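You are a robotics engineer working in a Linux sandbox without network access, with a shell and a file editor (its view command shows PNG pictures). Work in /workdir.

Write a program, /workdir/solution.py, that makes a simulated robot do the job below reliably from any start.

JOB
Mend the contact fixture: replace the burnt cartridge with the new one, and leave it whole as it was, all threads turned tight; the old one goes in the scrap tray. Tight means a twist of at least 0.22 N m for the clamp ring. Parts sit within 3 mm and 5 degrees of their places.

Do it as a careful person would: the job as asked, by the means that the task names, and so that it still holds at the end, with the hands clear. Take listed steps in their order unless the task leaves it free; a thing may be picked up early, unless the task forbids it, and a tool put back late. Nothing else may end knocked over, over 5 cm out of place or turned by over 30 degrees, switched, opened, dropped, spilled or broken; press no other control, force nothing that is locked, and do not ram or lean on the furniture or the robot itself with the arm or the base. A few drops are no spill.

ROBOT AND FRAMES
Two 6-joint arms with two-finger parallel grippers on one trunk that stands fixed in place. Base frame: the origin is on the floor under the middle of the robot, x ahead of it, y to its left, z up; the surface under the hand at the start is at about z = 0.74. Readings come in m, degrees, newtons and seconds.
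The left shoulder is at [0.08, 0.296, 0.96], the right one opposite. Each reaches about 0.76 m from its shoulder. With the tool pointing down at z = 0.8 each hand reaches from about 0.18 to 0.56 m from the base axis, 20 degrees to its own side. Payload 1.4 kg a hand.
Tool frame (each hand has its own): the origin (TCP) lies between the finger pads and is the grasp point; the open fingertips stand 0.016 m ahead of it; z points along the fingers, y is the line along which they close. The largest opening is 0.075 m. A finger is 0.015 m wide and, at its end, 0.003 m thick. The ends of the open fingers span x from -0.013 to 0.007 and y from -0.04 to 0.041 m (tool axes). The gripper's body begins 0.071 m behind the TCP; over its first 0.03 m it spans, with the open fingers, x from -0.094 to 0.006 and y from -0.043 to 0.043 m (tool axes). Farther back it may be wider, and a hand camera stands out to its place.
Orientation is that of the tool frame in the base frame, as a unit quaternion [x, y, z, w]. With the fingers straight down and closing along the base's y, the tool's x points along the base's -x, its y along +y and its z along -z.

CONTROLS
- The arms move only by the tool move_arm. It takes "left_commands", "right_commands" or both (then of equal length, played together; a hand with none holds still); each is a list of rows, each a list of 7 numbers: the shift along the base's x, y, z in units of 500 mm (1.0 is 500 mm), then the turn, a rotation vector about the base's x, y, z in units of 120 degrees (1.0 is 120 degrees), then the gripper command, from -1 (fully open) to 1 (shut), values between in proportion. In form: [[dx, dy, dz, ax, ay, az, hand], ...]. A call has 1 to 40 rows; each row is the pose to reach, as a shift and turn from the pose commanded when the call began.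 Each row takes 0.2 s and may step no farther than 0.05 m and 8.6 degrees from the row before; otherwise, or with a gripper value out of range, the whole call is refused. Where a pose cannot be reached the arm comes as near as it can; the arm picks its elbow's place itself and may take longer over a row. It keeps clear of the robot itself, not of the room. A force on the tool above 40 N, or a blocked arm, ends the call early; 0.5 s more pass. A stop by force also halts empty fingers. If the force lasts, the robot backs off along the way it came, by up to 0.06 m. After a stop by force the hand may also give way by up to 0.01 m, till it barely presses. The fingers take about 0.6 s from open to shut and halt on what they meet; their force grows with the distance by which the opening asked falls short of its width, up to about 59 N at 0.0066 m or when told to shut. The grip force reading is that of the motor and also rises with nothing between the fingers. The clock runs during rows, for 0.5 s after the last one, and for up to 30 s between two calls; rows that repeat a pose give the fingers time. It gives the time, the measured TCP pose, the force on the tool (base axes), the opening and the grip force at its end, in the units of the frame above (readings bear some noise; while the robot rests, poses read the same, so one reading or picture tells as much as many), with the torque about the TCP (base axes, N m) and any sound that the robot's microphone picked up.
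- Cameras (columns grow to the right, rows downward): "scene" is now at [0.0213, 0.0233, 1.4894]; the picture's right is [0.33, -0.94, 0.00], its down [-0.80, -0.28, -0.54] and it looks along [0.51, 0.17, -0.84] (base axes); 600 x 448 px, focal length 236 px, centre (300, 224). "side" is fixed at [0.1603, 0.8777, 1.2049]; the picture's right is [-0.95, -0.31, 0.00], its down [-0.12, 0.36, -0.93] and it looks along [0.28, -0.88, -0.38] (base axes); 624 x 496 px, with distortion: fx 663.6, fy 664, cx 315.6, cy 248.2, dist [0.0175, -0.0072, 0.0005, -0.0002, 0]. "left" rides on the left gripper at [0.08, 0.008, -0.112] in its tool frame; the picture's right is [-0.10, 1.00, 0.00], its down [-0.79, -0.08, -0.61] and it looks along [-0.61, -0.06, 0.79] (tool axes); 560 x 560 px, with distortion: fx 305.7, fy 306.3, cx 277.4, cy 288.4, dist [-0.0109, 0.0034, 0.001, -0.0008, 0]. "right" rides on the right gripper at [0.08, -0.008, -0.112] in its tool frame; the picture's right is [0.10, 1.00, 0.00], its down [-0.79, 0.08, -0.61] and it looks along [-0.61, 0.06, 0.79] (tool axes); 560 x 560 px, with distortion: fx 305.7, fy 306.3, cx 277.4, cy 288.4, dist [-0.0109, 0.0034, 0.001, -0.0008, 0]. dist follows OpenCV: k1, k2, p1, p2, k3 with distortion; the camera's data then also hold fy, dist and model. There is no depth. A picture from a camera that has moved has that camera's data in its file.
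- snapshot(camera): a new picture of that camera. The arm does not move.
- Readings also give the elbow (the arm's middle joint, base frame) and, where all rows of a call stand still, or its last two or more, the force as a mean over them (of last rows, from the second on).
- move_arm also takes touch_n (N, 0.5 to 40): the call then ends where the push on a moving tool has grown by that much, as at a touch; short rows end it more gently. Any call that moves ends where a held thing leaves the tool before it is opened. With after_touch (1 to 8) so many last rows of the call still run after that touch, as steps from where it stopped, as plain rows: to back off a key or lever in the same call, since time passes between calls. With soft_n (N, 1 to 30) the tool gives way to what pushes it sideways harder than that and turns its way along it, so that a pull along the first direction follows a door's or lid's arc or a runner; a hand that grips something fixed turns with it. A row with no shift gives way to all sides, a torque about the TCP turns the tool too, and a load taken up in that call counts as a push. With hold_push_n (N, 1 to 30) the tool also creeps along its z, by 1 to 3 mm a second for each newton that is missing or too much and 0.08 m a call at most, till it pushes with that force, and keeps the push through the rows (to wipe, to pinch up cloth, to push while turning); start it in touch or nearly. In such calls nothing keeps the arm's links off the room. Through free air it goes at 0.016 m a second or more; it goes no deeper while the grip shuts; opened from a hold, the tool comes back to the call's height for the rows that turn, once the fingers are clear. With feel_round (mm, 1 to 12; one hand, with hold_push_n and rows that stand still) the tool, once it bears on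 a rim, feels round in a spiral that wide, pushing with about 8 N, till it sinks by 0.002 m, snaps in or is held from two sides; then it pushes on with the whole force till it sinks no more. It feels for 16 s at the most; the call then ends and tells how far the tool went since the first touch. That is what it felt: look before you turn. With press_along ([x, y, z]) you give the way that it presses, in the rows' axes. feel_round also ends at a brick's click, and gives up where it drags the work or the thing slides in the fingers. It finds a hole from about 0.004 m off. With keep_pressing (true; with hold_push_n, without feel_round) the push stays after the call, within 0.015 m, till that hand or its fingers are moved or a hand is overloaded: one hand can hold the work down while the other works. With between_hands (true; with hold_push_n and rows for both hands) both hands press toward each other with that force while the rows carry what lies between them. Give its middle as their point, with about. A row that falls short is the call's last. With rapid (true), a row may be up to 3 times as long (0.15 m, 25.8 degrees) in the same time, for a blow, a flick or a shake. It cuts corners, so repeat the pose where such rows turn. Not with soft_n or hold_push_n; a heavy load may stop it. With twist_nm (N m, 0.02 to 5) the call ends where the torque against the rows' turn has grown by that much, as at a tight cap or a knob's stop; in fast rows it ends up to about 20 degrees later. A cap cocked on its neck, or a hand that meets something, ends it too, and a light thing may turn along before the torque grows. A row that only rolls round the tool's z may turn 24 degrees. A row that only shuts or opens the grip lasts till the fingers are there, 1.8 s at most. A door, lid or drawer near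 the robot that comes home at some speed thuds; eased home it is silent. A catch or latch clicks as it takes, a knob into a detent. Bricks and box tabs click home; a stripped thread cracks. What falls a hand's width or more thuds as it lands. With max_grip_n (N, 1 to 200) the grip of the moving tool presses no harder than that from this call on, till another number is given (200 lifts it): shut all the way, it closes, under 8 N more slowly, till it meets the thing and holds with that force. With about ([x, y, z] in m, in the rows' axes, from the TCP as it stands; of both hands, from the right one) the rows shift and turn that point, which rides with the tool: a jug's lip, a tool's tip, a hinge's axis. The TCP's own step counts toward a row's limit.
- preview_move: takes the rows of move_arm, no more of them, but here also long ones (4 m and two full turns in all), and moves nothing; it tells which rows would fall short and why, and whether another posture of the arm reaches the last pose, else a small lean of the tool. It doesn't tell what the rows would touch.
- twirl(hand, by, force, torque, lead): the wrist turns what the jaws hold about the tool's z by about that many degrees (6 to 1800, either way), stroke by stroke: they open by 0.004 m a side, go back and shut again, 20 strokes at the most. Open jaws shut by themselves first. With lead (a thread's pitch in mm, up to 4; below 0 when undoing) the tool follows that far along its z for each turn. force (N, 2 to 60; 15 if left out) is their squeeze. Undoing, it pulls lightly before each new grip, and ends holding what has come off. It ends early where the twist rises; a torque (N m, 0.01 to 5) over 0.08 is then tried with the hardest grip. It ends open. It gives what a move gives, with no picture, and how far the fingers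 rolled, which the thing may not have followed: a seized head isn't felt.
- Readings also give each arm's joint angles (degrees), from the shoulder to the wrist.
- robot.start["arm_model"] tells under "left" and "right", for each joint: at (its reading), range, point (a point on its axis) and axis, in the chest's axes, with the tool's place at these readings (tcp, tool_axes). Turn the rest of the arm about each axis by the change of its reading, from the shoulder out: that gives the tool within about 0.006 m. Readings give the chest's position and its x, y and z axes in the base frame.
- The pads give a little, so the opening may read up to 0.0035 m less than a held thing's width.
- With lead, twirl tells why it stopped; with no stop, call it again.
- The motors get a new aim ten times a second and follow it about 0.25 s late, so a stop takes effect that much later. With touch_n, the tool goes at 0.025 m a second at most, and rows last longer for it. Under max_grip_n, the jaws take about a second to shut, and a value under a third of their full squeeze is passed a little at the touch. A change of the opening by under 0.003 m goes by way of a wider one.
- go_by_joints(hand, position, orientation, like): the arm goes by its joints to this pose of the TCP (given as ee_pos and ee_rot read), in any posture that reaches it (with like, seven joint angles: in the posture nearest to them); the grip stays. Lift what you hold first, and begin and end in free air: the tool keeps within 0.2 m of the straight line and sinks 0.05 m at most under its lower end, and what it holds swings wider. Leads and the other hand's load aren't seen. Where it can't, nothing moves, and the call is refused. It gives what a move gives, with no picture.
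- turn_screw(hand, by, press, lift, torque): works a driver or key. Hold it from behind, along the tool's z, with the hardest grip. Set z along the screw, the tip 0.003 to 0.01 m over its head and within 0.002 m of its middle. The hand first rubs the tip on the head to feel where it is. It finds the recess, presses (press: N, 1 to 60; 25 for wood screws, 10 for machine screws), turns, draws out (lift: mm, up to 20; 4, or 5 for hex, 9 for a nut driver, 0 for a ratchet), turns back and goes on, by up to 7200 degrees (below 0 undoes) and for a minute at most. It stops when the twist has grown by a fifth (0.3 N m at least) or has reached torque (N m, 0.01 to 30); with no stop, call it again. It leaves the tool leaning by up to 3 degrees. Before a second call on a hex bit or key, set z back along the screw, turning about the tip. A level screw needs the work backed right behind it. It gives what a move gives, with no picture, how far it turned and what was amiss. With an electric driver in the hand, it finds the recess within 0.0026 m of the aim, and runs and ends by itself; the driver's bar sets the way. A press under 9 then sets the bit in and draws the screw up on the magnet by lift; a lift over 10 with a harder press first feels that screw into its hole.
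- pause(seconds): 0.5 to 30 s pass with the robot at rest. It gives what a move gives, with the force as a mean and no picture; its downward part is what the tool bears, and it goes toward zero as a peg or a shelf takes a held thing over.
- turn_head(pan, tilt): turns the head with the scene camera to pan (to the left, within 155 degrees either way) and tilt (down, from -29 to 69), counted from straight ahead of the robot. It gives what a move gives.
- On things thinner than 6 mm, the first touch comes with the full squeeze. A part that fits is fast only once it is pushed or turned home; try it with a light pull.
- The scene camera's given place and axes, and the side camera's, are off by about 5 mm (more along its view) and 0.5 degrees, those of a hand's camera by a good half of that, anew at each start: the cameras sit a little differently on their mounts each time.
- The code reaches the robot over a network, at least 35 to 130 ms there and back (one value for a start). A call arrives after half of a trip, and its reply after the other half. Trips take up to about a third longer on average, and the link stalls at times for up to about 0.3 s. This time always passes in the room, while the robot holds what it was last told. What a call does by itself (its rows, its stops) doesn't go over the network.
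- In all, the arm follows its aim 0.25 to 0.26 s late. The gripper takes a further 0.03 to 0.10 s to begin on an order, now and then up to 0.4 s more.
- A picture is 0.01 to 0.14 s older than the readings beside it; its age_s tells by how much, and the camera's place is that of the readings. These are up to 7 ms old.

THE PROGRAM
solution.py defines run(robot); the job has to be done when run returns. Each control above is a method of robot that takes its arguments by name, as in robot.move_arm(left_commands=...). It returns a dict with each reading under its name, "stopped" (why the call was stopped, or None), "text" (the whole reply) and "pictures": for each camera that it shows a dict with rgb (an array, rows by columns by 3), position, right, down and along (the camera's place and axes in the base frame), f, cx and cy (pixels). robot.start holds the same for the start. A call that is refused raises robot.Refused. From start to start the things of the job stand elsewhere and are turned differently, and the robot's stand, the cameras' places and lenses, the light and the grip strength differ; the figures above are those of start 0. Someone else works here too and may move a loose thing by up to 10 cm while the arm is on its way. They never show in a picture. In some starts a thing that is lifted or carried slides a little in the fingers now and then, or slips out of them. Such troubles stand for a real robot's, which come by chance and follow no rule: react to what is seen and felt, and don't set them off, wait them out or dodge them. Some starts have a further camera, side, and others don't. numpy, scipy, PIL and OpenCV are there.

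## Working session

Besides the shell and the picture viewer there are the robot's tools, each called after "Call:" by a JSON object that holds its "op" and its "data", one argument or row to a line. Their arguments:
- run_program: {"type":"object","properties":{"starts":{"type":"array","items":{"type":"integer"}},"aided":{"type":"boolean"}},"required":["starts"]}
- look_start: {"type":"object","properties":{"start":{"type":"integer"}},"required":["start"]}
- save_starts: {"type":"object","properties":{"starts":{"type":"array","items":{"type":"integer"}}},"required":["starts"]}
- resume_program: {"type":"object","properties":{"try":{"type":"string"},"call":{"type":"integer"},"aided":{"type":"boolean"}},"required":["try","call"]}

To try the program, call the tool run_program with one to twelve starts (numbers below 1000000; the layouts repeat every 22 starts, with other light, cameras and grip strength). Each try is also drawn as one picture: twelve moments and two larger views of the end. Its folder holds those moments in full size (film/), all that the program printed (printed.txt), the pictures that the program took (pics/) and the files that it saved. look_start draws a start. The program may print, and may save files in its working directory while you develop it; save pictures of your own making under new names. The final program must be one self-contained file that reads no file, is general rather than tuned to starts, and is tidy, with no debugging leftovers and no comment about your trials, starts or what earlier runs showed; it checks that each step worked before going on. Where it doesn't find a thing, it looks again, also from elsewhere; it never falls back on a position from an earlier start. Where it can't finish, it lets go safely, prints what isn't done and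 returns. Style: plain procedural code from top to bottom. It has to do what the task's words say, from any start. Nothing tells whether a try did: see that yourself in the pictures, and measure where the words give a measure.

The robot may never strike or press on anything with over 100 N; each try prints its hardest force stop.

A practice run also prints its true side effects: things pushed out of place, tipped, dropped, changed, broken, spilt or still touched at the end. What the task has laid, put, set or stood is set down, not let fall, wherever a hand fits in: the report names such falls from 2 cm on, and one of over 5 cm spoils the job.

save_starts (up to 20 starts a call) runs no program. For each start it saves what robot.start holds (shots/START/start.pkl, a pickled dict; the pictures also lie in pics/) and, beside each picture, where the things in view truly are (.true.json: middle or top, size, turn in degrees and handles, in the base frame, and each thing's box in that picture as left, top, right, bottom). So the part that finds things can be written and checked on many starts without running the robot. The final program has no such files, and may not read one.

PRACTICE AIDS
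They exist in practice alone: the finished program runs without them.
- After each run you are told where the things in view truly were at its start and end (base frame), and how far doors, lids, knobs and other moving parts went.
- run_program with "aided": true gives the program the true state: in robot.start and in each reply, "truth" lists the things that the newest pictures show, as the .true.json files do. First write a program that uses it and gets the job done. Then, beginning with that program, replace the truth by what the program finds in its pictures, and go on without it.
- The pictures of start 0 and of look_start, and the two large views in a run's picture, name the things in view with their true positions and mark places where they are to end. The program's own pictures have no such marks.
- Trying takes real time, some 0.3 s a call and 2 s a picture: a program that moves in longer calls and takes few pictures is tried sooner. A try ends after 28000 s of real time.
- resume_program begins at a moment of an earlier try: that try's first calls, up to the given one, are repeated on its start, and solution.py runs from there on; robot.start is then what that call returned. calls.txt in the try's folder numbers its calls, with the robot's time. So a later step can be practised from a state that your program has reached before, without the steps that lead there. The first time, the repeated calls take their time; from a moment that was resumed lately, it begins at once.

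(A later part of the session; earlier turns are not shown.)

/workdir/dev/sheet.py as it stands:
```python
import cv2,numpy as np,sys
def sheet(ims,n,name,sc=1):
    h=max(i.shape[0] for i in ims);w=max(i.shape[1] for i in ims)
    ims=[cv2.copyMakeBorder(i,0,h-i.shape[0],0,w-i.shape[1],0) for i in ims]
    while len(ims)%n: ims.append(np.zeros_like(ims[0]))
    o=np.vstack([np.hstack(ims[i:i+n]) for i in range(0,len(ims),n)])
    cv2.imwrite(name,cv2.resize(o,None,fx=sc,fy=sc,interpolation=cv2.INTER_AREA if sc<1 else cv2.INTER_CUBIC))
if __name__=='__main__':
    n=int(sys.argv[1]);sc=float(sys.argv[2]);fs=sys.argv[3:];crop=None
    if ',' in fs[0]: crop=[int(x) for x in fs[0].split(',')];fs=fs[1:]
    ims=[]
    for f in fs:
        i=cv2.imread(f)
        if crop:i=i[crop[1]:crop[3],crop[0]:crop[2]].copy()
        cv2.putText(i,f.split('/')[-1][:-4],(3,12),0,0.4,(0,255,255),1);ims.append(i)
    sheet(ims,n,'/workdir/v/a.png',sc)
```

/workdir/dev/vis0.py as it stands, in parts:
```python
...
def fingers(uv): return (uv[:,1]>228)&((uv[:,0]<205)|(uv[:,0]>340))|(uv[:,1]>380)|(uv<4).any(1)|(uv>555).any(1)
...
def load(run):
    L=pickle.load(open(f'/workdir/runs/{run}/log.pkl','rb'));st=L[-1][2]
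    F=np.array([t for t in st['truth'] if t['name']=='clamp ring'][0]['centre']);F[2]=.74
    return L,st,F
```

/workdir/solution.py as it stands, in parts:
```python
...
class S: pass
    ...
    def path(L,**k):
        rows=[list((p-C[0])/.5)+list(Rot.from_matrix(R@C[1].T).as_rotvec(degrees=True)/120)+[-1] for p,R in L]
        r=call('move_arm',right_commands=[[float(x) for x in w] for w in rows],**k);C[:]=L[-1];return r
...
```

```bash
cd /workdir; mkdir -p src; cat > src/a_base.py <<'E'
import types

import cv2
import numpy as np
from scipy.ndimage import map_coordinates
from scipy.optimize import least_squares
from scipy.spatial.transform import Rotation

UP = np.array([0.0, 0.0, 1.0])
JOINTS = [0, 1, 3, 4, 5, 6]

S = types.SimpleNamespace()


class Trouble(Exception):
    """A step cannot be finished."""


# ---------------------------------------------------------------- poses and cameras

def pose(position, rotation=np.eye(3)):
    T = np.eye(4)
    T[:3, :3], T[:3, 3] = rotation, position
    return T


def turn(vector):
    """The rotation matrix of a rotation vector in radians."""
    return cv2.Rodrigues(np.asarray(vector, float))[0]


def turn_vector(R):
    return Rotation.from_matrix(R).as_rotvec()


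def inverse(T):
    return pose(-T[:3, :3].T @ T[:3, 3], T[:3, :3].T)


def apply(T, points):
    return points @ T[:3, :3].T + T[:3, 3]


def nudged(T, step):
    """T shifted by step[:3] and turned in place by step[3:]."""
    return pose(T[:3, 3] + step[:3], turn(step[3:6]) @ T[:3, :3])


def step_between(A, B):
    return np.r_[B[:3, 3] - A[:3, 3], turn_vector(B[:3, :3] @ A[:3, :3].T)]


def shifted(T, shift):
    return pose(T[:3, 3] + shift, T[:3, :3])


def about(point, vector):
    """The motion that turns by a rotation vector about a point."""
    R = turn(vector)
    return pose(point - R @ point, R)


def unit(v):
    return v / np.linalg.norm(v, axis=-1, keepdims=True)


def level(yaw):
    return np.array([np.cos(np.radians(yaw)), np.sin(np.radians(yaw)), 0.0])


def tool_pose(position, yaw, lean):
    """Fingers down, leaning forward by lean degrees toward the heading yaw."""
    R = turn(UP * np.radians(yaw)) @ turn([0, -np.radians(lean), 0]) @ np.diag([-1.0, 1, -1])
    return pose(position, R)


def camera_pose(picture):
    axes = np.array([picture["right"], picture["down"], picture["along"]]).T
    return pose(picture["position"], Rotation.from_matrix(axes).as_matrix())


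def lens(picture):
    K = np.array([[picture["f"], 0, picture["cx"]], [0, picture.get("fy", picture["f"]), picture["cy"]], [0, 0, 1.0]])
    return K, np.array(picture.get("dist", np.zeros(5)), float)


def project(picture, camera, points):
    K, (k1, k2, p1, p2, k3) = lens(picture)
    P = (points - camera[:3, 3]) @ camera[:3, :3]
    depth = np.maximum(P[..., 2], 1e-3)
    x, y = np.clip(P[..., 0] / depth, -2, 2), np.clip(P[..., 1] / depth, -2, 2)
    r = x * x + y * y
    k = 1 + r * (k1 + r * (k2 + r * k3))
    return np.stack([K[0, 0] * (x * k + 2 * p1 * x * y + p2 * (r + 2 * x * x)) + K[0, 2],
                     K[1, 1] * (y * k + p1 * (r + 2 * y * y) + 2 * p2 * x * y) + K[1, 2]], -1)


def rays(picture, camera, pixels):
    flat = cv2.undistortPoints(np.asarray(pixels, float).reshape(-1, 1, 2), *lens(picture))[:, 0]
    return unit(np.c_[flat, np.ones(len(flat))]) @ camera[:3, :3].T


def at_height(picture, camera, pixels, z):
    """Where the rays through the pixels meet the level z."""
    d = rays(picture, camera, pixels)
    return camera[:3, 3] + d * ((z - camera[2, 3]) / np.minimum(d[:, 2], -1e-3))[:, None]

E
cat > src/b_arm.py <<'E'

# ---------------------------------------------------------------- the arms

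def command(name, **arguments):
    reply = getattr(S.robot, name)(**arguments)
    S.now.update({key: value for key, value in reply.items() if key != "pictures"})
    return reply


def read_pose(arm):
    return pose(S.now[arm.name + "_ee_pos"], Rotation.from_quat(S.now[arm.name + "_ee_rot"]).as_matrix())


def read_joints(arm):
    return np.radians(S.now[arm.name + "_joint angles"])[JOINTS]


def opening(arm):
    return S.now[arm.name + "_gripper_width"]


def new_arm(name):
    model, picture = S.now["arm_model"][name], S.robot.start["pictures"][name]
    chest = pose(S.now["chest position"], np.array(S.now["chest axes"]).T)
    arm = types.SimpleNamespace(name=name, side=1 if name == "left" else -1, grip=-1.0, sightings=[],
                                errors=np.zeros(9), play=np.zeros(6), held=None, calibrated=False)
    arm.axes = unit(np.array(model["axis"])[JOINTS]) @ chest[:3, :3].T
    arm.points = apply(chest, np.array(model["point"])[JOINTS])
    arm.rest, arm.limits = np.radians(model["at"])[JOINTS], np.radians(model["range"])[JOINTS]
    arm.rest_pose = chest @ pose(model["tcp"], Rotation.from_matrix(np.array(model["tool_axes"]).T).as_matrix())
    arm.aim = read_pose(arm)
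    arm.given_mount = inverse(arm.aim) @ camera_pose(picture)
    arm.mount = arm.given_mount
    return arm


def forward(arm, q):
    """The tool's pose at these joint angles, and its Jacobian."""
    T, axes, points = np.eye(4), [], []
    for axis, point, angle in zip(arm.axes, arm.points, q - arm.rest):
        axes.append(T[:3, :3] @ axis)
        points.append(apply(T, point))
        T = T @ about(point, axis * angle)
    T = T @ arm.rest_pose
    return T, np.vstack([np.cross(axes, T[:3, 3] - np.array(points)).T, np.array(axes).T])


def joints_for(arm, T, q=None):
    """The joint angles for a pose, and whether they reach it."""
    if q is None:
        offset = T[:3, 3] - arm.points[0]
        q = np.array([np.arctan2(offset[1], offset[0]) * arm.axes[0][2], 0.6, 1.4, 0.8, np.pi / 2, 0])
    for _ in range(30):
        at, J = forward(arm, q)
        miss = step_between(at, T)
        if np.abs(miss).max() < 2e-5:
            return q, True
        step = np.linalg.solve(J.T @ J + 1e-5 * np.eye(6), J.T @ miss)
        q = np.clip(q + step * min(1, 0.4 / np.abs(step).max()), *arm.limits.T)
    return q, False


def distortion(arm, q, errors):
    """The motion from the tool's pose as read to its true pose."""
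    return pose(errors[6:]) @ forward(arm, q + errors[:6])[0] @ inverse(forward(arm, q)[0])


def true_pose(arm, reading=None):
    reading = read_pose(arm) if reading is None else reading
    return nudged(distortion(arm, read_joints(arm), arm.errors) @ reading, arm.play)


def aim_for(arm, T):
    """The pose to command so that the tool truly gets to T."""
    T = nudged(T, -arm.play)
    q = joints_for(arm, shifted(T, -arm.errors[6:]))[0] - arm.errors[:6]
    return inverse(distortion(arm, q, arm.errors)) @ T


def learn_errors(arm, reading, truth):
    """Fits the joints' offsets to all sightings; what is left of the newest is the joints' play."""
    arm.sightings = arm.sightings[:6] + arm.sightings[6:][-14:] + [(read_joints(arm), reading, truth)]
    weights = 1 / np.array([0.0015] * 3 + [0.005] * 3)
    prior = 1 / np.array([0.035] * 6 + [0.008] * 3)
    for _ in range(2):
        rows, misses = [np.diag(prior)], [-arm.errors * prior]
        for q, read, seen in arm.sightings:
            rows.append(np.c_[forward(arm, q + arm.errors[:6])[1], np.eye(6)[:, :3]] * weights[:, None])
            misses.append(step_between(distortion(arm, q, arm.errors) @ read, seen) * weights)
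        arm.errors = arm.errors + np.linalg.lstsq(np.vstack(rows), np.concatenate(misses), rcond=None)[0]
    arm.play = step_between(distortion(arm, read_joints(arm), arm.errors) @ reading, truth)


def between(A, B, stride=0.025, swing=6.0):
    """Poses from A (left out) to B, eased at both ends."""
    step = step_between(A, B)
    count = int(np.ceil(1.3 * max(np.linalg.norm(step[:3]) / stride, np.degrees(np.linalg.norm(step[3:])) / swing, 0.1)))
    share = np.arange(1, count + 1) / count
    return [nudged(A, step * s) for s in share - 0.3 * np.sin(2 * np.pi * share) / (2 * np.pi)]


def shaken(arm, aim, size=1.0):
    """Poses that swing each joint less and less about its place, which frees it from its friction."""
    q, reached = joints_for(arm, aim)
    if not reached:
        return [aim]
    back = inverse(forward(arm, q)[0])
    swing = size * np.radians([0.5, 0.5, 0.6, 0.7, 0.7, 0.7])
    shares = [1, -0.88, 0.77, -0.67, 0.58, -0.5, 0.42, -0.34, 0.25, -0.15]
    return [forward(arm, q + swing * share)[0] @ back @ aim for share in shares] + [aim]


def play(arm, aims, **options):
    """Sends the tool through commanded poses; gives the last reply."""
    for first in range(0, len(aims), 40):
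        part = aims[first:first + 40]
        steps = [step_between(arm.aim, aim) for aim in part]
        rows = [[*map(float, s[:3] / 0.5), *map(float, np.degrees(s[3:]) / 120), arm.grip] for s in steps]
        reply = command("move_arm", **{arm.name + "_commands": rows}, **options)
        arm.aim = part[-1]
        if reply["stopped"]:
            arm.aim = read_pose(arm)
            break
    return reply


def move(arm, *targets, stride=0.025, swing=6.0, settle=False, **options):
    """Takes the tool through true poses."""
    aims = [arm.aim]
    for target in targets:
        aims += between(aims[-1], aim_for(arm, target), stride, swing)
    if settle:
        aims += shaken(arm, aims[-1])
    return play(arm, aims[1:], **options)


def set_jaws(arm, width, force=200):
    arm.grip = float(np.clip(1 - 2 * width / 0.075, -1, 1))
    return play(arm, [arm.aim] * 3, max_grip_n=force)

E
cat > src/c_see.py <<'E'

# ---------------------------------------------------------------- fitting outlines to pictures

def segment(a, b, count, bright):
    """Points on a straight edge, with its direction and the way toward its brighter side."""
    a, b = np.array(a, float), np.array(b, float)
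    share = (np.arange(count)[:, None] + 0.5) / count
    return np.stack([a + (b - a) * share, np.tile(unit(b - a), (count, 1)), np.tile(bright, (count, 1))], 1)


def circle(centre, radius, count, outward=1):
    angle = np.arange(count) * 2 * np.pi / count
    out = np.c_[np.cos(angle), np.sin(angle), 0 * angle]
    return np.stack([centre + radius * out, np.cross(UP, out), out * outward], 1)


def in_picture(picture, camera, edges):
    """The edge points' pixels and their normals there."""
    pixels = project(picture, camera, edges[:, 0])
    along = project(picture, camera, edges[:, 0] + 1e-4 * edges[:, 1]) - pixels
    across = project(picture, camera, edges[:, 0] + 1e-4 * edges[:, 2]) - pixels
    normals = np.c_[-along[:, 1], along[:, 0]] / (np.linalg.norm(along, axis=1, keepdims=True) + 1e-12)
    return pixels, normals * np.sign((normals * across).sum(1, keepdims=True))


def sample(image, pixels):
    return map_coordinates(image, [pixels[..., 1], pixels[..., 0]], order=1, mode="nearest")


def find_edges(image, pixels, normals, reach):
    """The steepest rise of the image along each normal: where it is, and how steep."""
    offsets = np.arange(-reach - 1, reach + 1.01, 0.5)
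    profile = sample(image, pixels[:, None] + normals[:, None] * offsets[:, None])
    slope = profile[:, 2:] - profile[:, :-2]
    best, row = np.argmax(slope[:, 1:-1], 1) + 1, np.arange(len(pixels))
    before, peak, after = slope[row, best - 1], slope[row, best], slope[row, best + 1]
    fine = np.clip(0.5 * (before - after) / np.minimum(before - 2 * peak + after, -1e-6), -1, 1)
    found = pixels + normals * (offsets[best + 1] + 0.5 * fine)[:, None]
    return found, peak * ((peak >= before) & (peak >= after))


def best_shifts(image, pixels, normals, reach, cap, count=1, blur=2.0):
    """The shifts in the picture that lay an outline best on the image's edges."""
    soft = cv2.GaussianBlur(image, (0, 0), blur)
    gx, gy = cv2.Sobel(soft, -1, 1, 0) / 8, cv2.Sobel(soft, -1, 0, 1) / 8
    steps = np.arange(-reach, reach + 1, 2)
    shifts = np.stack(np.meshgrid(steps, steps), -1).reshape(-1, 2)
    at = np.round(pixels + shifts[:, None]).astype(int)
    x, y = np.clip(at[..., 0], 0, image.shape[1] - 1), np.clip(at[..., 1], 0, image.shape[0] - 1)
    score = np.clip(gx[y, x] * normals[:, 0] + gy[y, x] * normals[:, 1], -cap, cap).sum(1)
    best = []
    for _ in range(count):
        best.append(shifts[score.argmax()])
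        score[np.abs(shifts - best[-1]).max(1) < 8] = -np.inf
    return best


def smoothed(picture):
    if "smooth" not in picture:
        picture["smooth"] = cv2.GaussianBlur(picture["rgb"].astype(np.float32), (0, 0), 0.6)
    return picture["smooth"]


def brightness(picture):
    return smoothed(picture).mean(2)


def refine(misses, size, softness):
    """The small step that makes the misses least, outliers discounted."""
    return least_squares(misses, np.zeros(size), loss="cauchy", f_scale=softness, x_scale=0.01, max_nfev=8).x


def finger_edges(width):
    edges = []
    for side in (1, -1):
        def y(beyond):
            return side * (width / 2 + beyond)
        edges += [segment((0.0071, y(0.0006), 0.0132), (0.0071, y(0.002), 0.0132), 4, (0, 0, 1)),
                  segment((0.0071, y(0.00174), 0.014), (0.0076, y(0.00424), -0.002), 10, (0, side, 0)),
                  segment((0.0076, y(0.00718), -0.016), (0.0076, y(0.01552), -0.036), 12, (0, side, 0)),
                  segment((-0.0085, y(-0.00046), 0.010), (-0.0337, y(0.00067), -0.02), 12, (0, -side, 0))]
    return np.vstack(edges)


def fit_mount(arm, picture):
    """Where the camera truly sits on the gripper, from the outline of the open fingers."""
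    image, edges = 40 * np.log(brightness(picture) + 15), finger_edges(opening(arm))
    given = arm.given_mount
    shift = best_shifts(image, *in_picture(picture, given, edges), 18, 2.0)[0]
    mount = shifted(given, -given[:3, :2] @ shift * 0.13 / picture["f"])
    for reach in (8, 5, 3, 2):
        pixels, normals = in_picture(picture, mount, edges)
        found, steep = find_edges(image, pixels, normals, reach)
        good = steep > 5

        def misses(step):
            off = ((project(picture, nudged(mount, step), edges[:, 0]) - found) * normals).sum(1)
            return np.r_[off[good], step_between(given, nudged(mount, step)) * [100, 100, 100, 100, 100, 100]]
        mount = nudged(mount, refine(misses, 6, reach / 4))
    return mount, (np.abs(misses(np.zeros(6))[:-6]) < 0.8).sum() / len(edges)


def behind_gripper(arm, picture, pixels):
    """Which pixels are hidden by the gripper or lie outside the picture."""
    mask = np.zeros(picture["rgb"].shape[:2], np.uint8)
    half = opening(arm) / 2
    for side in (1, -1):
        tip = [(x, side * (half + y), z) for x, y, z in
               [(0.007, 0, 0.014), (0.007, 0.002, 0.014), (0.0076, 0.005, -0.008), (-0.0085, 0, 0.010), (-0.02, 0, -0.005)]]
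        root = [(x, side * (half + y), z) for x, y, z in
                [(0.0076, 0, -0.01), (0.0076, 0.005, -0.01), (0.0076, 0.027, -0.062), (0.0076, 0, -0.07), (-0.08, 0, -0.07), (-0.02, 0, -0.005)]]
        for corners in (tip, root):
            hull = cv2.convexHull(np.round(project(picture, arm.mount, np.array(corners))).astype(np.int32))
            cv2.fillConvexPoly(mask, hull, 1)
    mask[int(project(picture, arm.mount, np.array([0.007, 0, -0.058]))[1]):] = 1
    mask[[0, -1]] = mask[:, [0, -1]] = 1
    mask = cv2.dilate(mask, np.ones((7, 7), np.uint8))
    return sample(mask.astype(np.float32), pixels) > 0.1


def behind_cylinder(points, eye, T, radius, low, high):
    """Which points a cylinder about the z axis of T hides from the eye."""
    P, E = apply(inverse(T), points), apply(inverse(T), eye)
    d = E - P
    a, b, c = (d[:, :2] ** 2).sum(1) + 1e-12, (d[:, :2] * P[:, :2]).sum(1), (P[:, :2] ** 2).sum(1) - radius ** 2
    root = np.sqrt(np.maximum(b * b - a * c, 0))
    ends = (np.array([[low], [high]]) - P[:, 2]) / np.where(np.abs(d[:, 2]) < 1e-9, 1e-9, d[:, 2])
    enter = np.maximum(np.maximum((-b - root) / a, ends.min(0)), 0)
    return enter < np.minimum(np.minimum((-b + root) / a, ends.max(0)), 1)


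def fixture_edges(eye):
    """The fixture's plate, screws and label in its own frame, as seen from eye; the plate's points come first."""
    plate = []
    for sign in (1, -1):
        x, z = (0.0376, 0) if sign * eye[0] > 0.038 else (0.03787, 0.007)
        plate.append(segment((sign * x, -0.045, z), (sign * x, 0.045, z), 30, (sign, 0, 0)))
        y, z = (0.04764, 0) if sign * eye[1] > 0.048 else (0.04782, 0.007)
        plate.append(segment((-0.035, sign * y, z), (0.035, sign * y, z), 24, (0, sign, 0)))
    marks = [circle(np.array([x, y, 0.0089]), 0.004, 12, -1) for x in (-0.027, 0.027) for y in (-0.037, 0.037)]
    low = np.vstack(plate + marks)
    shares = np.linspace(0.01, 0.4, 40)[:, None, None]
    way = low[:, 0] + (eye - low[:, 0]) * shares
    seen = ~((np.abs(way[..., :2]) < 0.0235).all(2) & (way[..., 2] < 0.034)).any(0)
    edges = [low[seen]]
    if eye[0] < -0.06:
        x, y, z0, z1 = -0.02208, 0.01925, 0.01303, 0.02811
        edges += [segment((x, -0.018, z0), (x, 0.018, z0), 12, (0, 0, 1)), segment((x, -0.018, z1), (x, 0.018, z1), 12, (0, 0, -1)),
                  segment((x, y, 0.015), (x, y, 0.026), 5, (0, -1, 0)), segment((x, -y, 0.015), (x, -y, 0.026), 5, (0, 1, 0))]
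    return np.vstack(edges), int(seen[:108].sum())


def fit_fixture(picture, camera, hidden, reach):
    """The camera's pose in the fixture's frame, from a guess, with the number and share of the edge points that fit."""
    image = brightness(picture)
    edges, plate = fixture_edges(camera[:3, 3])
    edges = edges[:plate][~hidden(edges[:plate, 0], camera)]
    if len(edges) < 20:
        return camera, 0, 0
    pixels, normals = in_picture(picture, camera, edges)
    best = camera, 0, 0
    for shift in best_shifts(np.log(image + 10), pixels, normals, reach, 0.1, 3, 2.5):
        before, after = rays(picture, camera, [pixels.mean(0), pixels.mean(0) + shift])
        fit = nudged(camera, np.r_[0, 0, 0, np.cross(after, before)])
        for window in (9, 7, 5, 3, 2, 1.5):
            edges, plate = fixture_edges(fit[:3, 3])
            edges = edges[:plate] if window > 5 else edges
            edges = edges[~hidden(edges[:, 0], fit)]
            at, across = in_picture(picture, fit, edges)
            found, steep = find_edges(image, at, across, window)

            def misses(step):
                off = ((project(picture, nudged(fit, step), edges[:, 0]) - found) * across).sum(1)
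                return np.r_[off[steep > 3], step_between(camera, nudged(fit, step)) * [40, 40, 40, 15, 15, 15]]
            fit = nudged(fit, refine(misses, 6, window / 5))
        count = (np.abs(misses(np.zeros(6))[:-6]) < 0.7).sum()
        if count > best[1]:
            best = fit, count, count / len(edges)
        if best[2] > 0.8:
            break
    return best

E
cat > dev/dbg.py <<'E'

# ---- development only
import pickle as _pk, time as _tm
np.set_printoptions(precision=2,suppress=True,linewidth=200)
_out=[None]
def log(*a):
    if _out[0] is None:_out[0]=open('out.txt','w')
    print(f"[{S.now.get('time_s',0):.0f}s]",*a,file=_out[0],flush=True)
def mm(step): return np.r_[step[:3]*1e3,np.degrees(step[3:])].round(1)
def truth(name):
    L=[t for t in S.now.get('truth',[]) if t['name']==name and 'centre' in t]
    return L[0] if L else None
def tr(*names):
    return [(n[:6],t['centre'],t['yaw'],t['tilt']) for n in names for t in [truth(n)] if t]
def st(arm,r=None): return f"w {opening(arm)*1e3:.1f} g {S.now[arm.name+'_grip_force']} F {S.now[arm.name+'_wrist_force']} T {S.now[arm.name+'_torque']} off {mm(step_between(arm.aim,read_pose(arm)))} {S.now['stopped']} {[(k,v) for k,v in (r or {}).items() if 'sound' in k or 'hear' in k]}"
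E
cat > dev/x_common.py <<'E'
def begin(robot):
    S.robot=robot;S.now={k:v for k,v in robot.start.items() if k!='pictures'};S.n=0;S.keep=[]
    S.arms={n:new_arm(n) for n in('left','right')}
def snap(arm,tag=''):
    p=command('snapshot',camera=arm.name)['pictures'][arm.name];return p
def keep(arm,p,tag,**k):
    S.n+=1;_pk.dump(dict(tag=tag,p={a:b for a,b in p.items() if a!='smooth'},now=dict(S.now),mount=arm.mount,T=true_pose(arm),fix=S.fix,h=arm.name,**k),open(f'k{S.n:03d}_{tag}.pkl','wb'))
def look(arm,tag='l',reach=12,cyl=((.0245,.04,.061),(.014,.03,.1)),held=None):
    p=snap(arm);reading=camera_pose(p)@inverse(arm.given_mount);T=true_pose(arm,reading)
    def hidden(P,cam):
        h=behind_gripper(arm,p,project(p,cam,P))
        for c in cyl:h|=behind_cylinder(P,cam[:3,3],np.eye(4),*c)
        if held:h|=behind_cylinder(P,cam[:3,3],pose((cam@inverse(arm.mount))[:3,3]),*held)
        return h
    cam,n,sh=fit_fixture(p,inverse(S.fix)@T@arm.mount,hidden,reach)
    seen=S.fix@cam@inverse(arm.mount)
    log('look',tag,n,round(sh,2),'corr',mm(step_between(T,seen)))
    if n>50 and sh>.6:learn_errors(arm,reading,seen)
    keep(arm,p,tag);return p
def setup(robot):
    begin(robot);F=np.array(truth('clamp ring')['centre']);F[2]=.74;S.fix=pose(F)
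    arm=S.arms['right' if F[1]<=0 else 'left'];other=S.arms['left' if F[1]<=0 else 'right']
    move(other,tool_pose([.3,other.side*.3,1.],0,10))
    yaw=np.degrees(np.arctan2(*(F-arm.points[0])[1::-1]))
    move(arm,tool_pose(F+UP*.16-level(yaw)*.15,yaw,0),settle=True)
    arm.mount,sh=fit_mount(arm,snap(arm));log('mount',mm(step_between(arm.given_mount,arm.mount)),sh)
    for dy,z,back in((0,.15,.03),(30,.13,.02),(-30,.13,.02),(0,.125,0)):
        T=tool_pose(F+UP*z-level(yaw+dy)*back,yaw+dy,22);move(arm,T,settle=True);log(st(arm));look(arm,reach=50)
    return F,arm,other,yaw
def servo(arm,T,n=3,**k):
    for i in range(n):
        move(arm,T,settle=True);look(arm,**k);e=step_between(T,true_pose(arm));log('  err',mm(e),st(arm))
        if abs(e[:3]).max()<.0006:break
E
cat > dev/mk.sh <<'E'
#!/bin/bash
cd /workdir; cat src/a_base.py src/b_arm.py src/c_see.py dev/dbg.py dev/x_common.py - > solution.py
E
chmod +x dev/mk.sh; dev/mk.sh <<'E'
def run(robot):
    F,arm,other,yaw=setup(robot)
    z=.055
    def P(a,z):return tool_pose(F+UP*z,yaw+a,22)
    servo(arm,P(-35,z));command('snapshot',camera='side')
    for k in range(14):
        r=set_jaws(arm,0,25);r=play(arm,[arm.aim]*3);log('shut',st(arm,r))
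        if k==0:log(r['text'])
        for a in ((-25,-15,0,15,35) if k<2 else (35,)):
            r=move(arm,P(a,z));log(' turn',a,st(arm,r))
        look(arm,'turned');log(tr('clamp ring','guide barrel'))
        t=truth('clamp ring');z=t['centre'][2]-.74+.005
        set_jaws(arm,.06);move(arm,P(-35,z),settle=True)
    command('snapshot',camera='side')
E
```

```text
(no output)
```

Call:
{"op": "run_program", "data": {
  "starts": [1],
  "aided": true
}}

```text
start 1: the program ran to its end; ended at 250 s after 107 calls; force stops 0; side effects: none; picture: runs/006_start1/film.png
truly, at the start (base frame, m): new cartridge middle [0.541, -0.167, 0.76], turned 122.0 degrees; guide barrel middle [0.48, -0.05, 0.814], turned -90.0 degrees; clamp ring middle [0.48, -0.05, 0.79], turned -90.0 degrees; scrap tray top [0.49, 0.15, 0.744], turned -90.0 degrees; scrap tray middle [0.49, 0.15, 0.754], turned -90.0 degrees; spares holder middle [0.49, -0.23, 0.749], turned -90.0 degrees
truly, at the end (base frame, m): new cartridge middle [0.541, -0.167, 0.76], turned 122.0 degrees; guide barrel middle [0.48, -0.05, 0.814], turned -90.0 degrees; clamp ring middle [0.48, -0.05, 0.795], turned 160.0 degrees; scrap tray top [0.49, 0.15, 0.744], turned -90.0 degrees; spares holder middle [0.49, -0.23, 0.749], turned -90.0 degrees; scrap tray middle [0.49, 0.15, 0.754], turned -90.0 degrees; leaflet middle [0.759, -0.022, 0.873], turned -99.0 degrees
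```

```bash
cd /workdir; cat $(ls -d runs/* | tail -1)/out.txt | grep -v '^left\|^chest\|^head' | cut -c1-190
```

```text
[7s] mount [-0.9  1.8 -0.2  0.2 -0.  -0.2] 1.0
[11s] w 75.0 g 0.0 F [0.0, 0.3, 0.3] T [0.02, 0.01, 0.0] off [ 0.4 -0.7 -0.   0.   0.1  0.1] None []
[11s] look l 149 0.99 corr [ 1.2 -4.4 -2.1 -2.7  0.4 -0.5]
[16s] w 75.0 g 0.1 F [0.5, 0.5, 0.3] T [0.03, -0.01, 0.02] off [-0.6 -0.4 -1.9  0.   0.2 -0.2] None []
[16s] look l 150 1.0 corr [ 0.6 -0.2  0.2 -0.3  0.  -0.1]
[21s] w 75.0 g 0.0 F [-0.7, 0.4, -0.1] T [0.03, -0.04, 0.02] off [ 0.1 -0.9 -1.5 -0.  -0.  -0.1] None []
[21s] look l 168 1.0 corr [ 0.2 -0.1 -0.7  0.3  0.   0.2]
[26s] w 75.0 g 0.0 F [-0.2, -0.4, -0.9] T [0.0, -0.01, 0.0] off [-0.9  0.1 -1.6 -0.1  0.3 -0. ] None []
[26s] look l 148 0.99 corr [-0.6 -0.2  0.2  0.  -0.1 -0.1]
[31s] look l 159 0.95 corr [ 1.   1.1 -0.2 -0.1  0.2  0.1]
[31s]   err [ 0.  -0.3 -0.5 -0.   0.3 -0.1] w 75.0 g 0.0 F [-0.8, -0.7, -0.9] T [-0.01, 0.0, -0.03] off [-1.  -1.4 -0.2  0.1  0.1 -0.2] None []
[36s] shut w 44.5 g 22.3 F [-0.2, -0.2, -0.1] T [-0.04, 0.0, 0.01] off [-0.4 -0.9  0.5  0.1 -0.1 -0.2] None []
[36s] time_s: 35.5
right_ee_pos: [0.479, -0.0455, 0.7979]
right_ee_rot: [0.039, 0.981, 0.017, 0.192]
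right_wrist_force: [-0.2, -0.2, -0.1]
right_mean force: [-0.23, 0.0, -0.03]
right_torque: [-0.04, 0.0, 0.01]
right_gripper_width: 0.0445
right_grip_force: 22.3
right_joint angles: [32.0, 46.8, 0.0, 80.9, 32.7, 100.6, 34.7]
right_elbow: [0.2398, -0.187, 1.1411]
right joints allow a turn about the tool's z of: [80.0, -160.0]
[37s]  turn -25 w 44.5 g 21.7 F [0.7, 0.7, 0.2] T [-0.08, -0.03, -0.03] off [ 0.9 -0.4  0.4  0.1 -0.1 -0.6] None []
[38s]  turn -15 w 44.5 g 22.0 F [3.3, 1.7, 0.3] T [0.19, 0.08, -0.12] off [ 0.7  0.8  0.5  0.   0.1 -0.4] None []
[39s]  turn 0 w 44.5 g 21.4 F [3.4, 1.9, 0.1] T [0.13, 0.03, -0.05] off [ 0.3  1.3  1.2  0.  -0.1 -0.5] None []
[41s]  turn 15 w 44.5 g 22.2 F [-0.5, -0.2, 1.0] T [0.02, -0.02, -0.06] off [ 0.7  0.1  0.7  0.3 -0.4 -0.6] None []
[42s]  turn 35 w 44.5 g 21.9 F [-0.3, -1.0, -1.2] T [0.04, 0.23, -0.01] off [ 0.5  0.2  0.7  0.2 -0.2 -0.6] None []
[42s] look turned 108 1.0 corr [-0.6  0.2 -0.  -0.1 -0.4 -0.2]
[42s] [('clamp ', [0.48, -0.05, 0.791], -21.0, 0), ('guide ', [0.48, -0.05, 0.814], -90.0, 0)]
[54s] shut w 44.5 g 20.9 F [-0.5, 0.3, 0.6] T [0.11, 0.01, -0.02] off [-0.3  0.  -0.3  0.3  0.1 -0. ] None []
[55s]  turn -25 w 44.5 g 20.1 F [0.8, 0.4, 0.4] T [0.22, 0.06, -0.07] off [-0.2  0.3 -0.   0.1  0.1 -0.6] None []
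[56s]  turn -15 w 44.5 g 20.6 F [3.5, 2.1, 0.1] T [-0.16, -0.02, 0.02] off [ 0.1  0.3  0.3  0.1  0.1 -0.3] None []
[58s]  turn 0 w 44.5 g 20.0 F [-2.0, -1.6, 0.6] T [0.1, 0.12, -0.08] off [ 0.2  0.2 -0.4  0.  -0.  -0.5] None []
[59s]  turn 15 w 44.5 g 20.3 F [-1.1, -0.4, 0.3] T [0.07, 0.05, -0.01] off [ 0.4  0.   0.   0.2 -0.1 -0.5] None []
[61s]  turn 35 w 44.5 g 20.5 F [2.0, 1.3, 0.4] T [0.09, 0.24, 0.0] off [ 0.   0.6  0.2  0.1 -0.2 -0.5] None []
[61s] look turned 107 0.99 corr [-0.3 -0.1  0.   0.  -0.2  0. ]
[61s] [('clamp ', [0.48, -0.05, 0.791], 49.0, 0), ('guide ', [0.48, -0.05, 0.814], -90.0, 0)]
[72s] shut w 44.2 g 22.4 F [-1.3, -1.5, 0.6] T [-0.17, -0.04, -0.06] off [-1.3 -0.1 -0.7 -0.2  0.2  0. ] None []
[76s]  turn 35 w 44.2 g 22.2 F [-0.3, 1.0, 0.1] T [0.0, -0.09, -0.05] off [-0.6 -0.7 -0.5 -0.7 -0.  -0.4] None []
[76s] look turned 107 0.99 corr [-0.1  0.4 -0.2  0.  -0.1  0. ]
[76s] [('clamp ', [0.48, -0.05, 0.791], 119.0, 0), ('guide ', [0.48, -0.05, 0.814], -90.0, 0)]
[87s] shut w 43.9 g 20.6 F [1.4, 1.0, -0.2] T [-0.07, 0.02, -0.01] off [ 0.6  0.4 -0.8  0.3 -0.1 -0.1] None []
[91s]  turn 35 w 43.9 g 20.4 F [3.7, 1.1, -0.5] T [-0.05, 0.22, -0.05] off [ 0.2  2.5 -0.3 -0.  -0.3 -0.3] None []
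[91s] look turned 105 0.97 corr [-0.  -0.2 -0.2 -0.1  0.3 -0. ]
[91s] [('clamp ', [0.48, -0.05, 0.792], -171.0, 0), ('guide ', [0.48, -0.05, 0.814], -90.0, 0)]
[102s] shut w 43.9 g 21.1 F [1.3, 0.7, 0.2] T [-0.1, 0.03, 0.03] off [ 0.3  0.3  0.4  0.1 -0.2  0.1] None []
[106s]  turn 35 w 43.9 g 20.9 F [-0.1, 0.2, 0.3] T [0.14, 0.04, -0.05] off [ 0.4  1.5  0.8  0.2 -0.4 -0.2] None []
[106s] look turned 103 0.95 corr [ 0.3  0.1  0.3  0.1 -0.1  0.1]
[106s] [('clamp ', [0.48, -0.05, 0.792], -102.0, 0), ('guide ', [0.48, -0.05, 0.814], -90.0, 0)]
[118s] shut w 44.1 g 22.3 F [-0.4, -0.3, 1.4] T [0.08, -0.02, 0.01] off [-1.6  0.6 -2.5  0.4  0.3  0.2] None []
[121s]  turn 35 w 43.9 g 22.5 F [-5.1, -2.0, -0.7] T [-0.01, -0.24, -0.07] off [-0.4  0.2 -2.5 -0.1 -0.2 -0.8] None []
[121s] look turned 106 0.98 corr [ 0.1 -0.1  0.5  0.  -0.1 -0.1]
[121s] [('clamp ', [0.48, -0.05, 0.792], -34.0, 0), ('guide ', [0.48, -0.05, 0.814], -90.0, 0)]
[132s] shut w 44.2 g 21.1 F [0.2, -0.5, -0.5] T [0.02, 0.05, 0.04] off [0.1 0.8 0.1 0.4 0.1 0.1] None []
[136s]  turn 35 w 44.1 g 21.1 F [-2.3, 0.1, -0.1] T [0.06, -0.09, -0.09] off [ 0.3  1.1  0.  -0.1 -0.4 -0.3] None []
[136s] look turned 107 0.99 corr [ 0.   0.2 -0.1 -0.   0.  -0.1]
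[136s] [('clamp ', [0.48, -0.05, 0.793], 34.0, 0), ('guide ', [0.48, -0.05, 0.814], -90.0, 0)]
[147s] shut w 44.3 g 20.8 F [1.1, -0.4, -0.2] T [-0.04, 0.05, 0.02] off [-0.5  0.4 -0.3  0.2  0.1  0. ] None []
[151s]  turn 35 w 44.3 g 20.2 F [-5.5, -1.9, -0.2] T [-0.03, -0.21, -0.08] off [ 0.1 -0.1 -0.5  0.1 -0.2 -0.3] None []
[151s] look turned 105 0.97 corr [-0.3  0.1  0.1  0.1 -0.1  0. ]
[151s] [('clamp ', [0.48, -0.05, 0.793], 103.0, 0), ('guide ', [0.48, -0.05, 0.814], -90.0, 0)]
[162s] shut w 44.3 g 22.0 F [0.3, 0.5, -0.4] T [0.01, 0.02, -0.02] off [ 0.1  0.4 -0.6  0.4 -0.  -0. ] None []
[166s]  turn 35 w 44.3 g 21.8 F [-3.5, -0.9, -1.0] T [-0.1, -0.11, -0.07] off [ 0.1  1.2 -0.7  0.2 -0.3 -0.4] None []
[166s] look turned 106 0.97 corr [ 0.1 -0.  -0.2 -0.1  0.2  0. ]
[166s] [('clamp ', [0.48, -0.05, 0.793], 173.0, 0), ('guide ', [0.48, -0.05, 0.814], -90.0, 0)]
[177s] shut w 44.5 g 22.5 F [1.3, 0.7, -0.7] T [-0.04, 0.06, -0.04] off [ 0.1 -0.4 -0.7  0.3 -0.1 -0.1] None []
[182s]  turn 35 w 44.5 g 22.1 F [-4.3, -1.2, -0.6] T [0.04, -0.18, 0.0] off [-0.9  2.1 -0.9  0.1 -0.3 -0.7] None []
[182s] look turned 108 1.0 corr [-0.4  0.1 -0.5  0.2 -0.2 -0. ]
[182s] [('clamp ', [0.48, -0.05, 0.793], -117.0, 0), ('guide ', [0.48, -0.05, 0.814], -90.0, 0)]
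[193s] shut w 44.5 g 22.4 F [1.0, 1.3, 0.7] T [-0.04, 0.02, -0.04] off [-0.3 -0.1 -0.1  0.1 -0.1 -0.1] None []
[197s]  turn 35 w 44.5 g 22.3 F [2.6, 2.1, 0.2] T [-0.08, 0.01, -0.08] off [ 0.3  0.7  0.5  0.  -0.3 -0.2] None []
[197s] look turned 106 0.98 corr [ 0.   0.   0.1 -0.1  0.1  0. ]
[197s] [('clamp ', [0.48, -0.05, 0.794], -48.0, 0), ('guide ', [0.48, -0.05, 0.814], -90.0, 0)]
[208s] shut w 44.5 g 22.3 F [0.2, -0.4, -0.5] T [0.0, -0.04, 0.01] off [ 0.4 -0.  -0.9  0.3  0.   0.1] None []
[212s]  turn 35 w 44.5 g 22.0 F [-3.6, -2.3, -0.3] T [0.11, -0.01, -0.04] off [ 0.1  1.5 -0.7  0.4 -0.3 -0.6] None []
[212s] look turned 106 0.98 corr [ 0.3 -0.1  0.3  0.1 -0.   0. ]
[212s] [('clamp ', [0.48, -0.05, 0.794], 22.0, 0), ('guide ', [0.48, -0.05, 0.814], -90.0, 0)]
[223s] shut w 44.5 g 22.5 F [-0.1, 0.8, -0.2] T [-0.01, 0.0, -0.08] off [-0.5  0.4 -1.7  0.4  0.2 -0.2] None []
[227s]  turn 35 w 44.5 g 21.8 F [0.2, -0.2, -0.9] T [0.02, 0.24, -0.03] off [-0.2  0.8 -1.6  0.2 -0.3 -0.8] None []
[227s] look turned 108 1.0 corr [ 0.1 -0.4  0.1 -0.1  0.1 -0. ]
[227s] [('clamp ', [0.48, -0.05, 0.794], 90.0, 0), ('guide ', [0.48, -0.05, 0.814], -90.0, 0)]
[238s] shut w 44.3 g 22.1 F [0.2, 0.3, -0.4] T [0.02, 0.0, 0.03] off [-0.9  0.2 -2.7  0.3  0.   0. ] None []
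[242s]  turn 35 w 44.3 g 21.3 F [-3.1, -0.6, -0.8] T [0.06, -0.03, -0.07] off [-0.1  0.2 -2.6  0.2 -0.1 -0.5] None []
[242s] look turned 106 0.98 corr [-0.  -0.1  0.1  0.  -0.   0. ]
[242s] [('clamp ', [0.48, -0.05, 0.795], 160.0, 0), ('guide ', [0.48, -0.05, 0.814], -90.0, 0)]
```

```bash
cd /workdir
cat >> dev/x_common.py <<'E'
_cmd=command
def command(name,**k):
    S.calls=getattr(S,'calls',0)+1
    return _cmd(name,**k)
def ckpt(name,**k):
    d={a:b for a,b in vars(S).items() if a!='robot'};_pk.dump((d,k),open(f'ck_{name}.pkl','wb'));log('CKPT',name,S.calls)
def restore(robot,path):
    d,k=_pk.load(open(path,'rb'));vars(S).update(d);S.robot=robot;return k
E
dev/mk.sh <<'E'
def run(robot):
    F,arm,other,yaw=setup(robot)
    z=.055
    def P(a,z):return tool_pose(F+UP*z,yaw+a,22)
    servo(arm,P(-50,z))
    for k in range(24):
        r=set_jaws(arm,0,25)
        move(arm,*[P(a,z) for a in (50,)],swing=8)
        t=truth('clamp ring');z=t['centre'][2]-.74+.005
        if k>=7:
            z0=true_pose(arm)[2,3];r=move(arm,P(50,z+.008),stride=.003);log(k,'pull',round((true_pose(arm)[2,3]-z0)*1e3,1),st(arm,r))
            look(arm,'pulled');log(tr('clamp ring','guide barrel'))
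            if truth('clamp ring')['centre'][2]>t['centre'][2]+.003:break
            move(arm,P(50,z))
        set_jaws(arm,.06);move(arm,P(-50,z),swing=8)
    ckpt('free',F=F,yaw=yaw,h=arm.name)
    command('snapshot',camera='side')
    move(arm,P(0,z+.012));look(arm,'up0');log(tr('clamp ring','guide barrel'),st(arm))
    for zz in (.09,.125):
        move(arm,P(0,zz),stride=.005);look(arm,'up',held=(.025,-.016,.007));log(tr('clamp ring','guide barrel'),st(arm));command('snapshot',camera='side')
    ckpt('up',F=F,yaw=yaw,h=arm.name)
    G=F+[-.1,-.07,0]
    move(arm,tool_pose(G+UP*.125,yaw,22));look(arm,'carry')
    move(arm,tool_pose(G+UP*.03,yaw,22),settle=True);look(arm,'low');log(tr('clamp ring'),st(arm))
    r=move(arm,tool_pose(G+UP*.008,yaw,22),stride=.003,touch_n=4);log('down',r['text'][:200],true_pose(arm)[:3,3]*1e3,st(arm));look(arm,'down');log(tr('clamp ring'))
    set_jaws(arm,.07);look(arm,'let');log(tr('clamp ring'))
    move(arm,tool_pose(G+UP*.06,yaw,22));look(arm,'ringdown');move(arm,tool_pose(G+UP*.14,yaw,22))
    move(arm,P(0,.14));servo(arm,P(0,.085),cyl=((.018,.03,.1),));command('snapshot',camera='side')
    ckpt('barrel',F=F,yaw=yaw,h=arm.name)
E
```

```text
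(no output)
```

Call:
{"op": "run_program", "data": {
  "starts": [1],
  "aided": true
}}

```text
start 1: the program ran to its end; ended at 252 s after 119 calls; force stops 0; side effects: none; picture: runs/007_start1/film.png
truly, at the start (base frame, m): new cartridge middle [0.541, -0.167, 0.76], turned 122.0 degrees; guide barrel middle [0.48, -0.05, 0.814], turned -90.0 degrees; clamp ring middle [0.48, -0.05, 0.79], turned -90.0 degrees; scrap tray top [0.49, 0.15, 0.744], turned -90.0 degrees; scrap tray middle [0.49, 0.15, 0.754], turned -90.0 degrees; spares holder middle [0.49, -0.23, 0.749], turned -90.0 degrees
truly, at the end (base frame, m): new cartridge middle [0.541, -0.167, 0.76], turned 122.0 degrees; guide barrel middle [0.479, -0.051, 0.814], turned -90.0 degrees; clamp ring middle [0.38, -0.121, 0.749], turned 176.0 degrees; scrap tray top [0.49, 0.15, 0.744], turned -90.0 degrees; spares holder middle [0.49, -0.23, 0.749], turned -90.0 degrees; scrap tray middle [0.49, 0.15, 0.754], turned -90.0 degrees; leaflet middle [0.759, -0.022, 0.873], turned -99.0 degrees
```

```bash
cd /workdir; cat $(ls -d runs/* | tail -1)/out.txt | grep -v '^left\|^chest\|^head\|look pulled' | cut -c1-190 | tail -n +10
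```

```text
[31s] look l 151 0.97 corr [ 1.2  0.9 -0.1 -0.   0.2  0.2]
[31s]   err [ 1.9  1.   1.7 -0.1  0.1  0.3] w 75.0 g 0.0 F [-0.5, -0.4, -0.8] T [-0.01, 0.0, -0.02] off [ 0.7  0.2  1.9 -0.  -0.2  0.1] None []
[35s] look l 147 0.95 corr [ 0.1 -0.3  0.3 -0.  -0.1 -0.1]
[35s]   err [-1.1 -1.1 -2.   0.   0.2 -0.1] w 75.0 g 0.0 F [-1.1, -0.5, -0.3] T [0.0, 0.01, 0.03] off [-1.2 -0.8 -2.2  0.   0.3  0.1] None []
[38s] look l 148 0.95 corr [-0.3  0.6  0.   0.   0.   0.1]
[38s]   err [-0.1  1.1  0.7  0.1  0.1  0.2] w 75.0 g 0.1 F [-0.2, 0.0, -0.6] T [0.0, 0.0, 0.03] off [0.2 0.5 0.7 0.1 0.1 0.1] None []
[130s] 7 pull 0.9 w 44.5 g 22.3 F [-1.0, 0.3, -3.4] T [0.02, -0.11, -0.03] off [ 0.6  0.7 -7.7 -0.2 -0.  -0.1] None []
[130s] [('clamp ', [0.48, -0.05, 0.794], -15.0, 0), ('guide ', [0.48, -0.05, 0.814], -90.0, 0)]
[144s] 8 pull 0.9 w 44.5 g 21.4 F [-0.2, 1.4, -3.5] T [0.05, 0.19, -0.04] off [-0.1  2.  -5.   0.4 -0.4 -0.3] None []
[144s] [('clamp ', [0.48, -0.05, 0.794], 85.0, 0), ('guide ', [0.48, -0.05, 0.814], -90.0, 0)]
[159s] 9 pull 1.3 w 44.1 g 22.0 F [0.9, 1.6, -4.2] T [0.01, -0.11, -0.09] off [-0.   1.3 -6.   0.5 -0.4 -0.3] None []
[159s] [('clamp ', [0.48, -0.05, 0.795], -176.0, 0), ('guide ', [0.48, -0.05, 0.814], -90.0, 0)]
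[173s] 10 pull 3.0 w 44.5 g 22.5 F [0.3, 0.3, -1.4] T [0.0, -0.03, 0.04] off [-0.2  1.5 -2.8  0.  -0.1 -0.3] None []
[173s] [('clamp ', [0.48, -0.05, 0.797], -76.0, 0), ('guide ', [0.48, -0.05, 0.814], -90.0, 0)]
[187s] 11 pull 2.5 w 43.9 g 21.5 F [-1.2, 0.1, -0.8] T [0.01, -0.03, -0.04] off [-0.6  0.3 -4.2 -0.2 -0.1 -0.1] None []
[187s] [('clamp ', [0.48, -0.05, 0.797], 23.0, 0), ('guide ', [0.48, -0.05, 0.814], -90.0, 0)]
[201s] 12 pull 2.9 w 44.5 g 20.8 F [-1.2, 0.2, -2.1] T [0.08, -0.09, 0.05] off [-0.5  0.5 -4.7  0.   0.1 -0.1] None []
[201s] [('clamp ', [0.479, -0.051, 0.798], 124.0, 0), ('guide ', [0.48, -0.051, 0.814], -90.0, 0)]
[216s] 13 pull 4.2 w 43.9 g 20.4 F [-1.1, -0.6, -1.0] T [0.0, -0.02, 0.01] off [-0.1  1.  -2.2  0.1  0.2 -0.4] None []
[216s] [('clamp ', [0.48, -0.051, 0.799], -135.0, 0), ('guide ', [0.48, -0.05, 0.814], -90.0, 0)]
[216s] CKPT free 91
[219s] look up0 140 0.94 corr [ 1.3 -2.1  0.9  0.2  0.4 -0.1]
[219s] [('clamp ', [0.479, -0.051, 0.802], 176.0, 1), ('guide ', [0.48, -0.051, 0.814], -90.0, 0)] w 43.9 g 20.2 F [-0.1, -0.3, -0.1] T [0.02, 0.0, 0.01] off [-0.   1.1 -3.   0.3  0.3  0.4] 
[221s] look up 143 0.96 corr [-0.1 -0.3 -0.8  0.1 -0.1  0. ]
[221s] [('clamp ', [0.479, -0.05, 0.816], 175.0, 0), ('guide ', [0.479, -0.051, 0.814], -90.0, 0)] w 43.9 g 20.4 F [4.1, 2.2, 0.1] T [0.0, 0.04, 0.03] off [ 0.8  0.4 -5.4  0.2  0.2  0.1] Non
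[224s] look up 148 0.99 corr [-0.8  0.8 -0.3  0.  -0.2  0.1]
[224s] [('clamp ', [0.475, -0.051, 0.85], 175.0, 1), ('guide ', [0.479, -0.051, 0.814], -90.0, 0)] w 43.9 g 20.6 F [-1.6, -0.6, -2.3] T [0.05, -0.03, 0.01] off [-2.7 -1.2 -7.1 -0.1  0.7  0.1
[224s] CKPT up 100
[227s] look carry 57 0.48 corr [ 7.7 -0.4 -0.6  1.   2.1  0.9]
[231s] look low 72 0.92 corr [ 0.2 -0.5  2.1 -0.   0.4  0.1]
[231s] [('clamp ', [0.377, -0.122, 0.762], 175.0, 1)] w 43.9 g 20.8 F [-0.1, 0.2, -1.3] T [0.0, -0.03, 0.01] off [-2.4 -1.3 -1.7 -0.1  0.4  0. ] None []
[234s] down time_s: 233.8
[234s] look down 66 0.92 corr [-0.8 -0.   1.5 -0.5  0.1 -0.1]
[234s] [('clamp ', [0.379, -0.12, 0.75], 175.0, 0)]
[236s] look let 118 0.85 corr [ 1.8  0.6 -1.7  0.4 -0.4  0.2]
[236s] [('clamp ', [0.38, -0.121, 0.749], 176.0, 0)]
[237s] look ringdown 141 0.97 corr [-0.4 -0.8 -0.6  0.1 -0.  -0.1]
[245s] look l 148 0.96 corr [-0.5 -0.1  0.5 -0.   0.  -0.1]
[245s]   err [-1.8 -0.7 -1.3 -0.2 -0.2 -0.4] w 69.9 g 0.0 F [0.8, 0.0, -0.7] T [0.03, 0.02, 0.04] off [-1.3 -0.6 -1.9 -0.1 -0.2 -0.3] None []
[248s] look l 150 0.97 corr [-0.2  0.2  0.1  0.  -0.   0.1]
[248s]   err [-0.7  0.1 -0.2  0.  -0.2  0.1] w 69.9 g 0.0 F [0.0, 0.6, 0.4] T [0.03, 0.01, 0.0] off [-0.5 -0.1 -0.3 -0.  -0.1 -0. ] None []
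[251s] look l 150 0.97 corr [ 0.4 -0.2 -0.  -0.   0.  -0. ]
[251s]   err [-0.4  0.4 -1.7 -0.1 -0.4 -0.1] w 69.9 g 0.0 F [-0.1, 0.0, -0.6] T [0.03, -0.03, 0.05] off [-0.8  0.6 -1.7 -0.1 -0.4 -0.1] None []
[251s] CKPT barrel 119
```

```bash
cd /workdir/runs/007_start1; cat > /workdir/dev/ks.py <<'E'
import sys,pickle,cv2,numpy as np,glob
sys.path.insert(0,'/workdir/dev')
from sheet import sheet
n=int(sys.argv[1]);sc=float(sys.argv[2]);c=[int(x) for x in sys.argv[3].split(',')];ims=[]
for f in sys.argv[4:]:
    i=pickle.load(open(f,'rb'))['p']['rgb'][c[1]:c[3],c[0]:c[2],::-1];i=((i/255.)**.75*255).astype(np.uint8).copy();cv2.putText(i,f.split('/')[-1][:-4],(2,10),0,.35,(0,255,255));ims.append(i)
sheet(ims,n,'/workdir/v/a.png',sc)
E
ls *.pkl | tail -16 | tr '\n' ' '; python3 /workdir/dev/ks.py 3 2 140,70,420,370 k014* k016* k017* k021* k022* k025*
```

```text
k010_pulled.pkl k011_pulled.pkl k012_pulled.pkl k013_pulled.pkl k014_pulled.pkl k015_up0.pkl k016_up.pkl k017_up.pkl k018_carry.pkl k019_low.pkl k020_down.pkl k021_let.pkl k022_ringdown.pkl k023_l.pkl k024_l.pkl k025_l.pkl 
```

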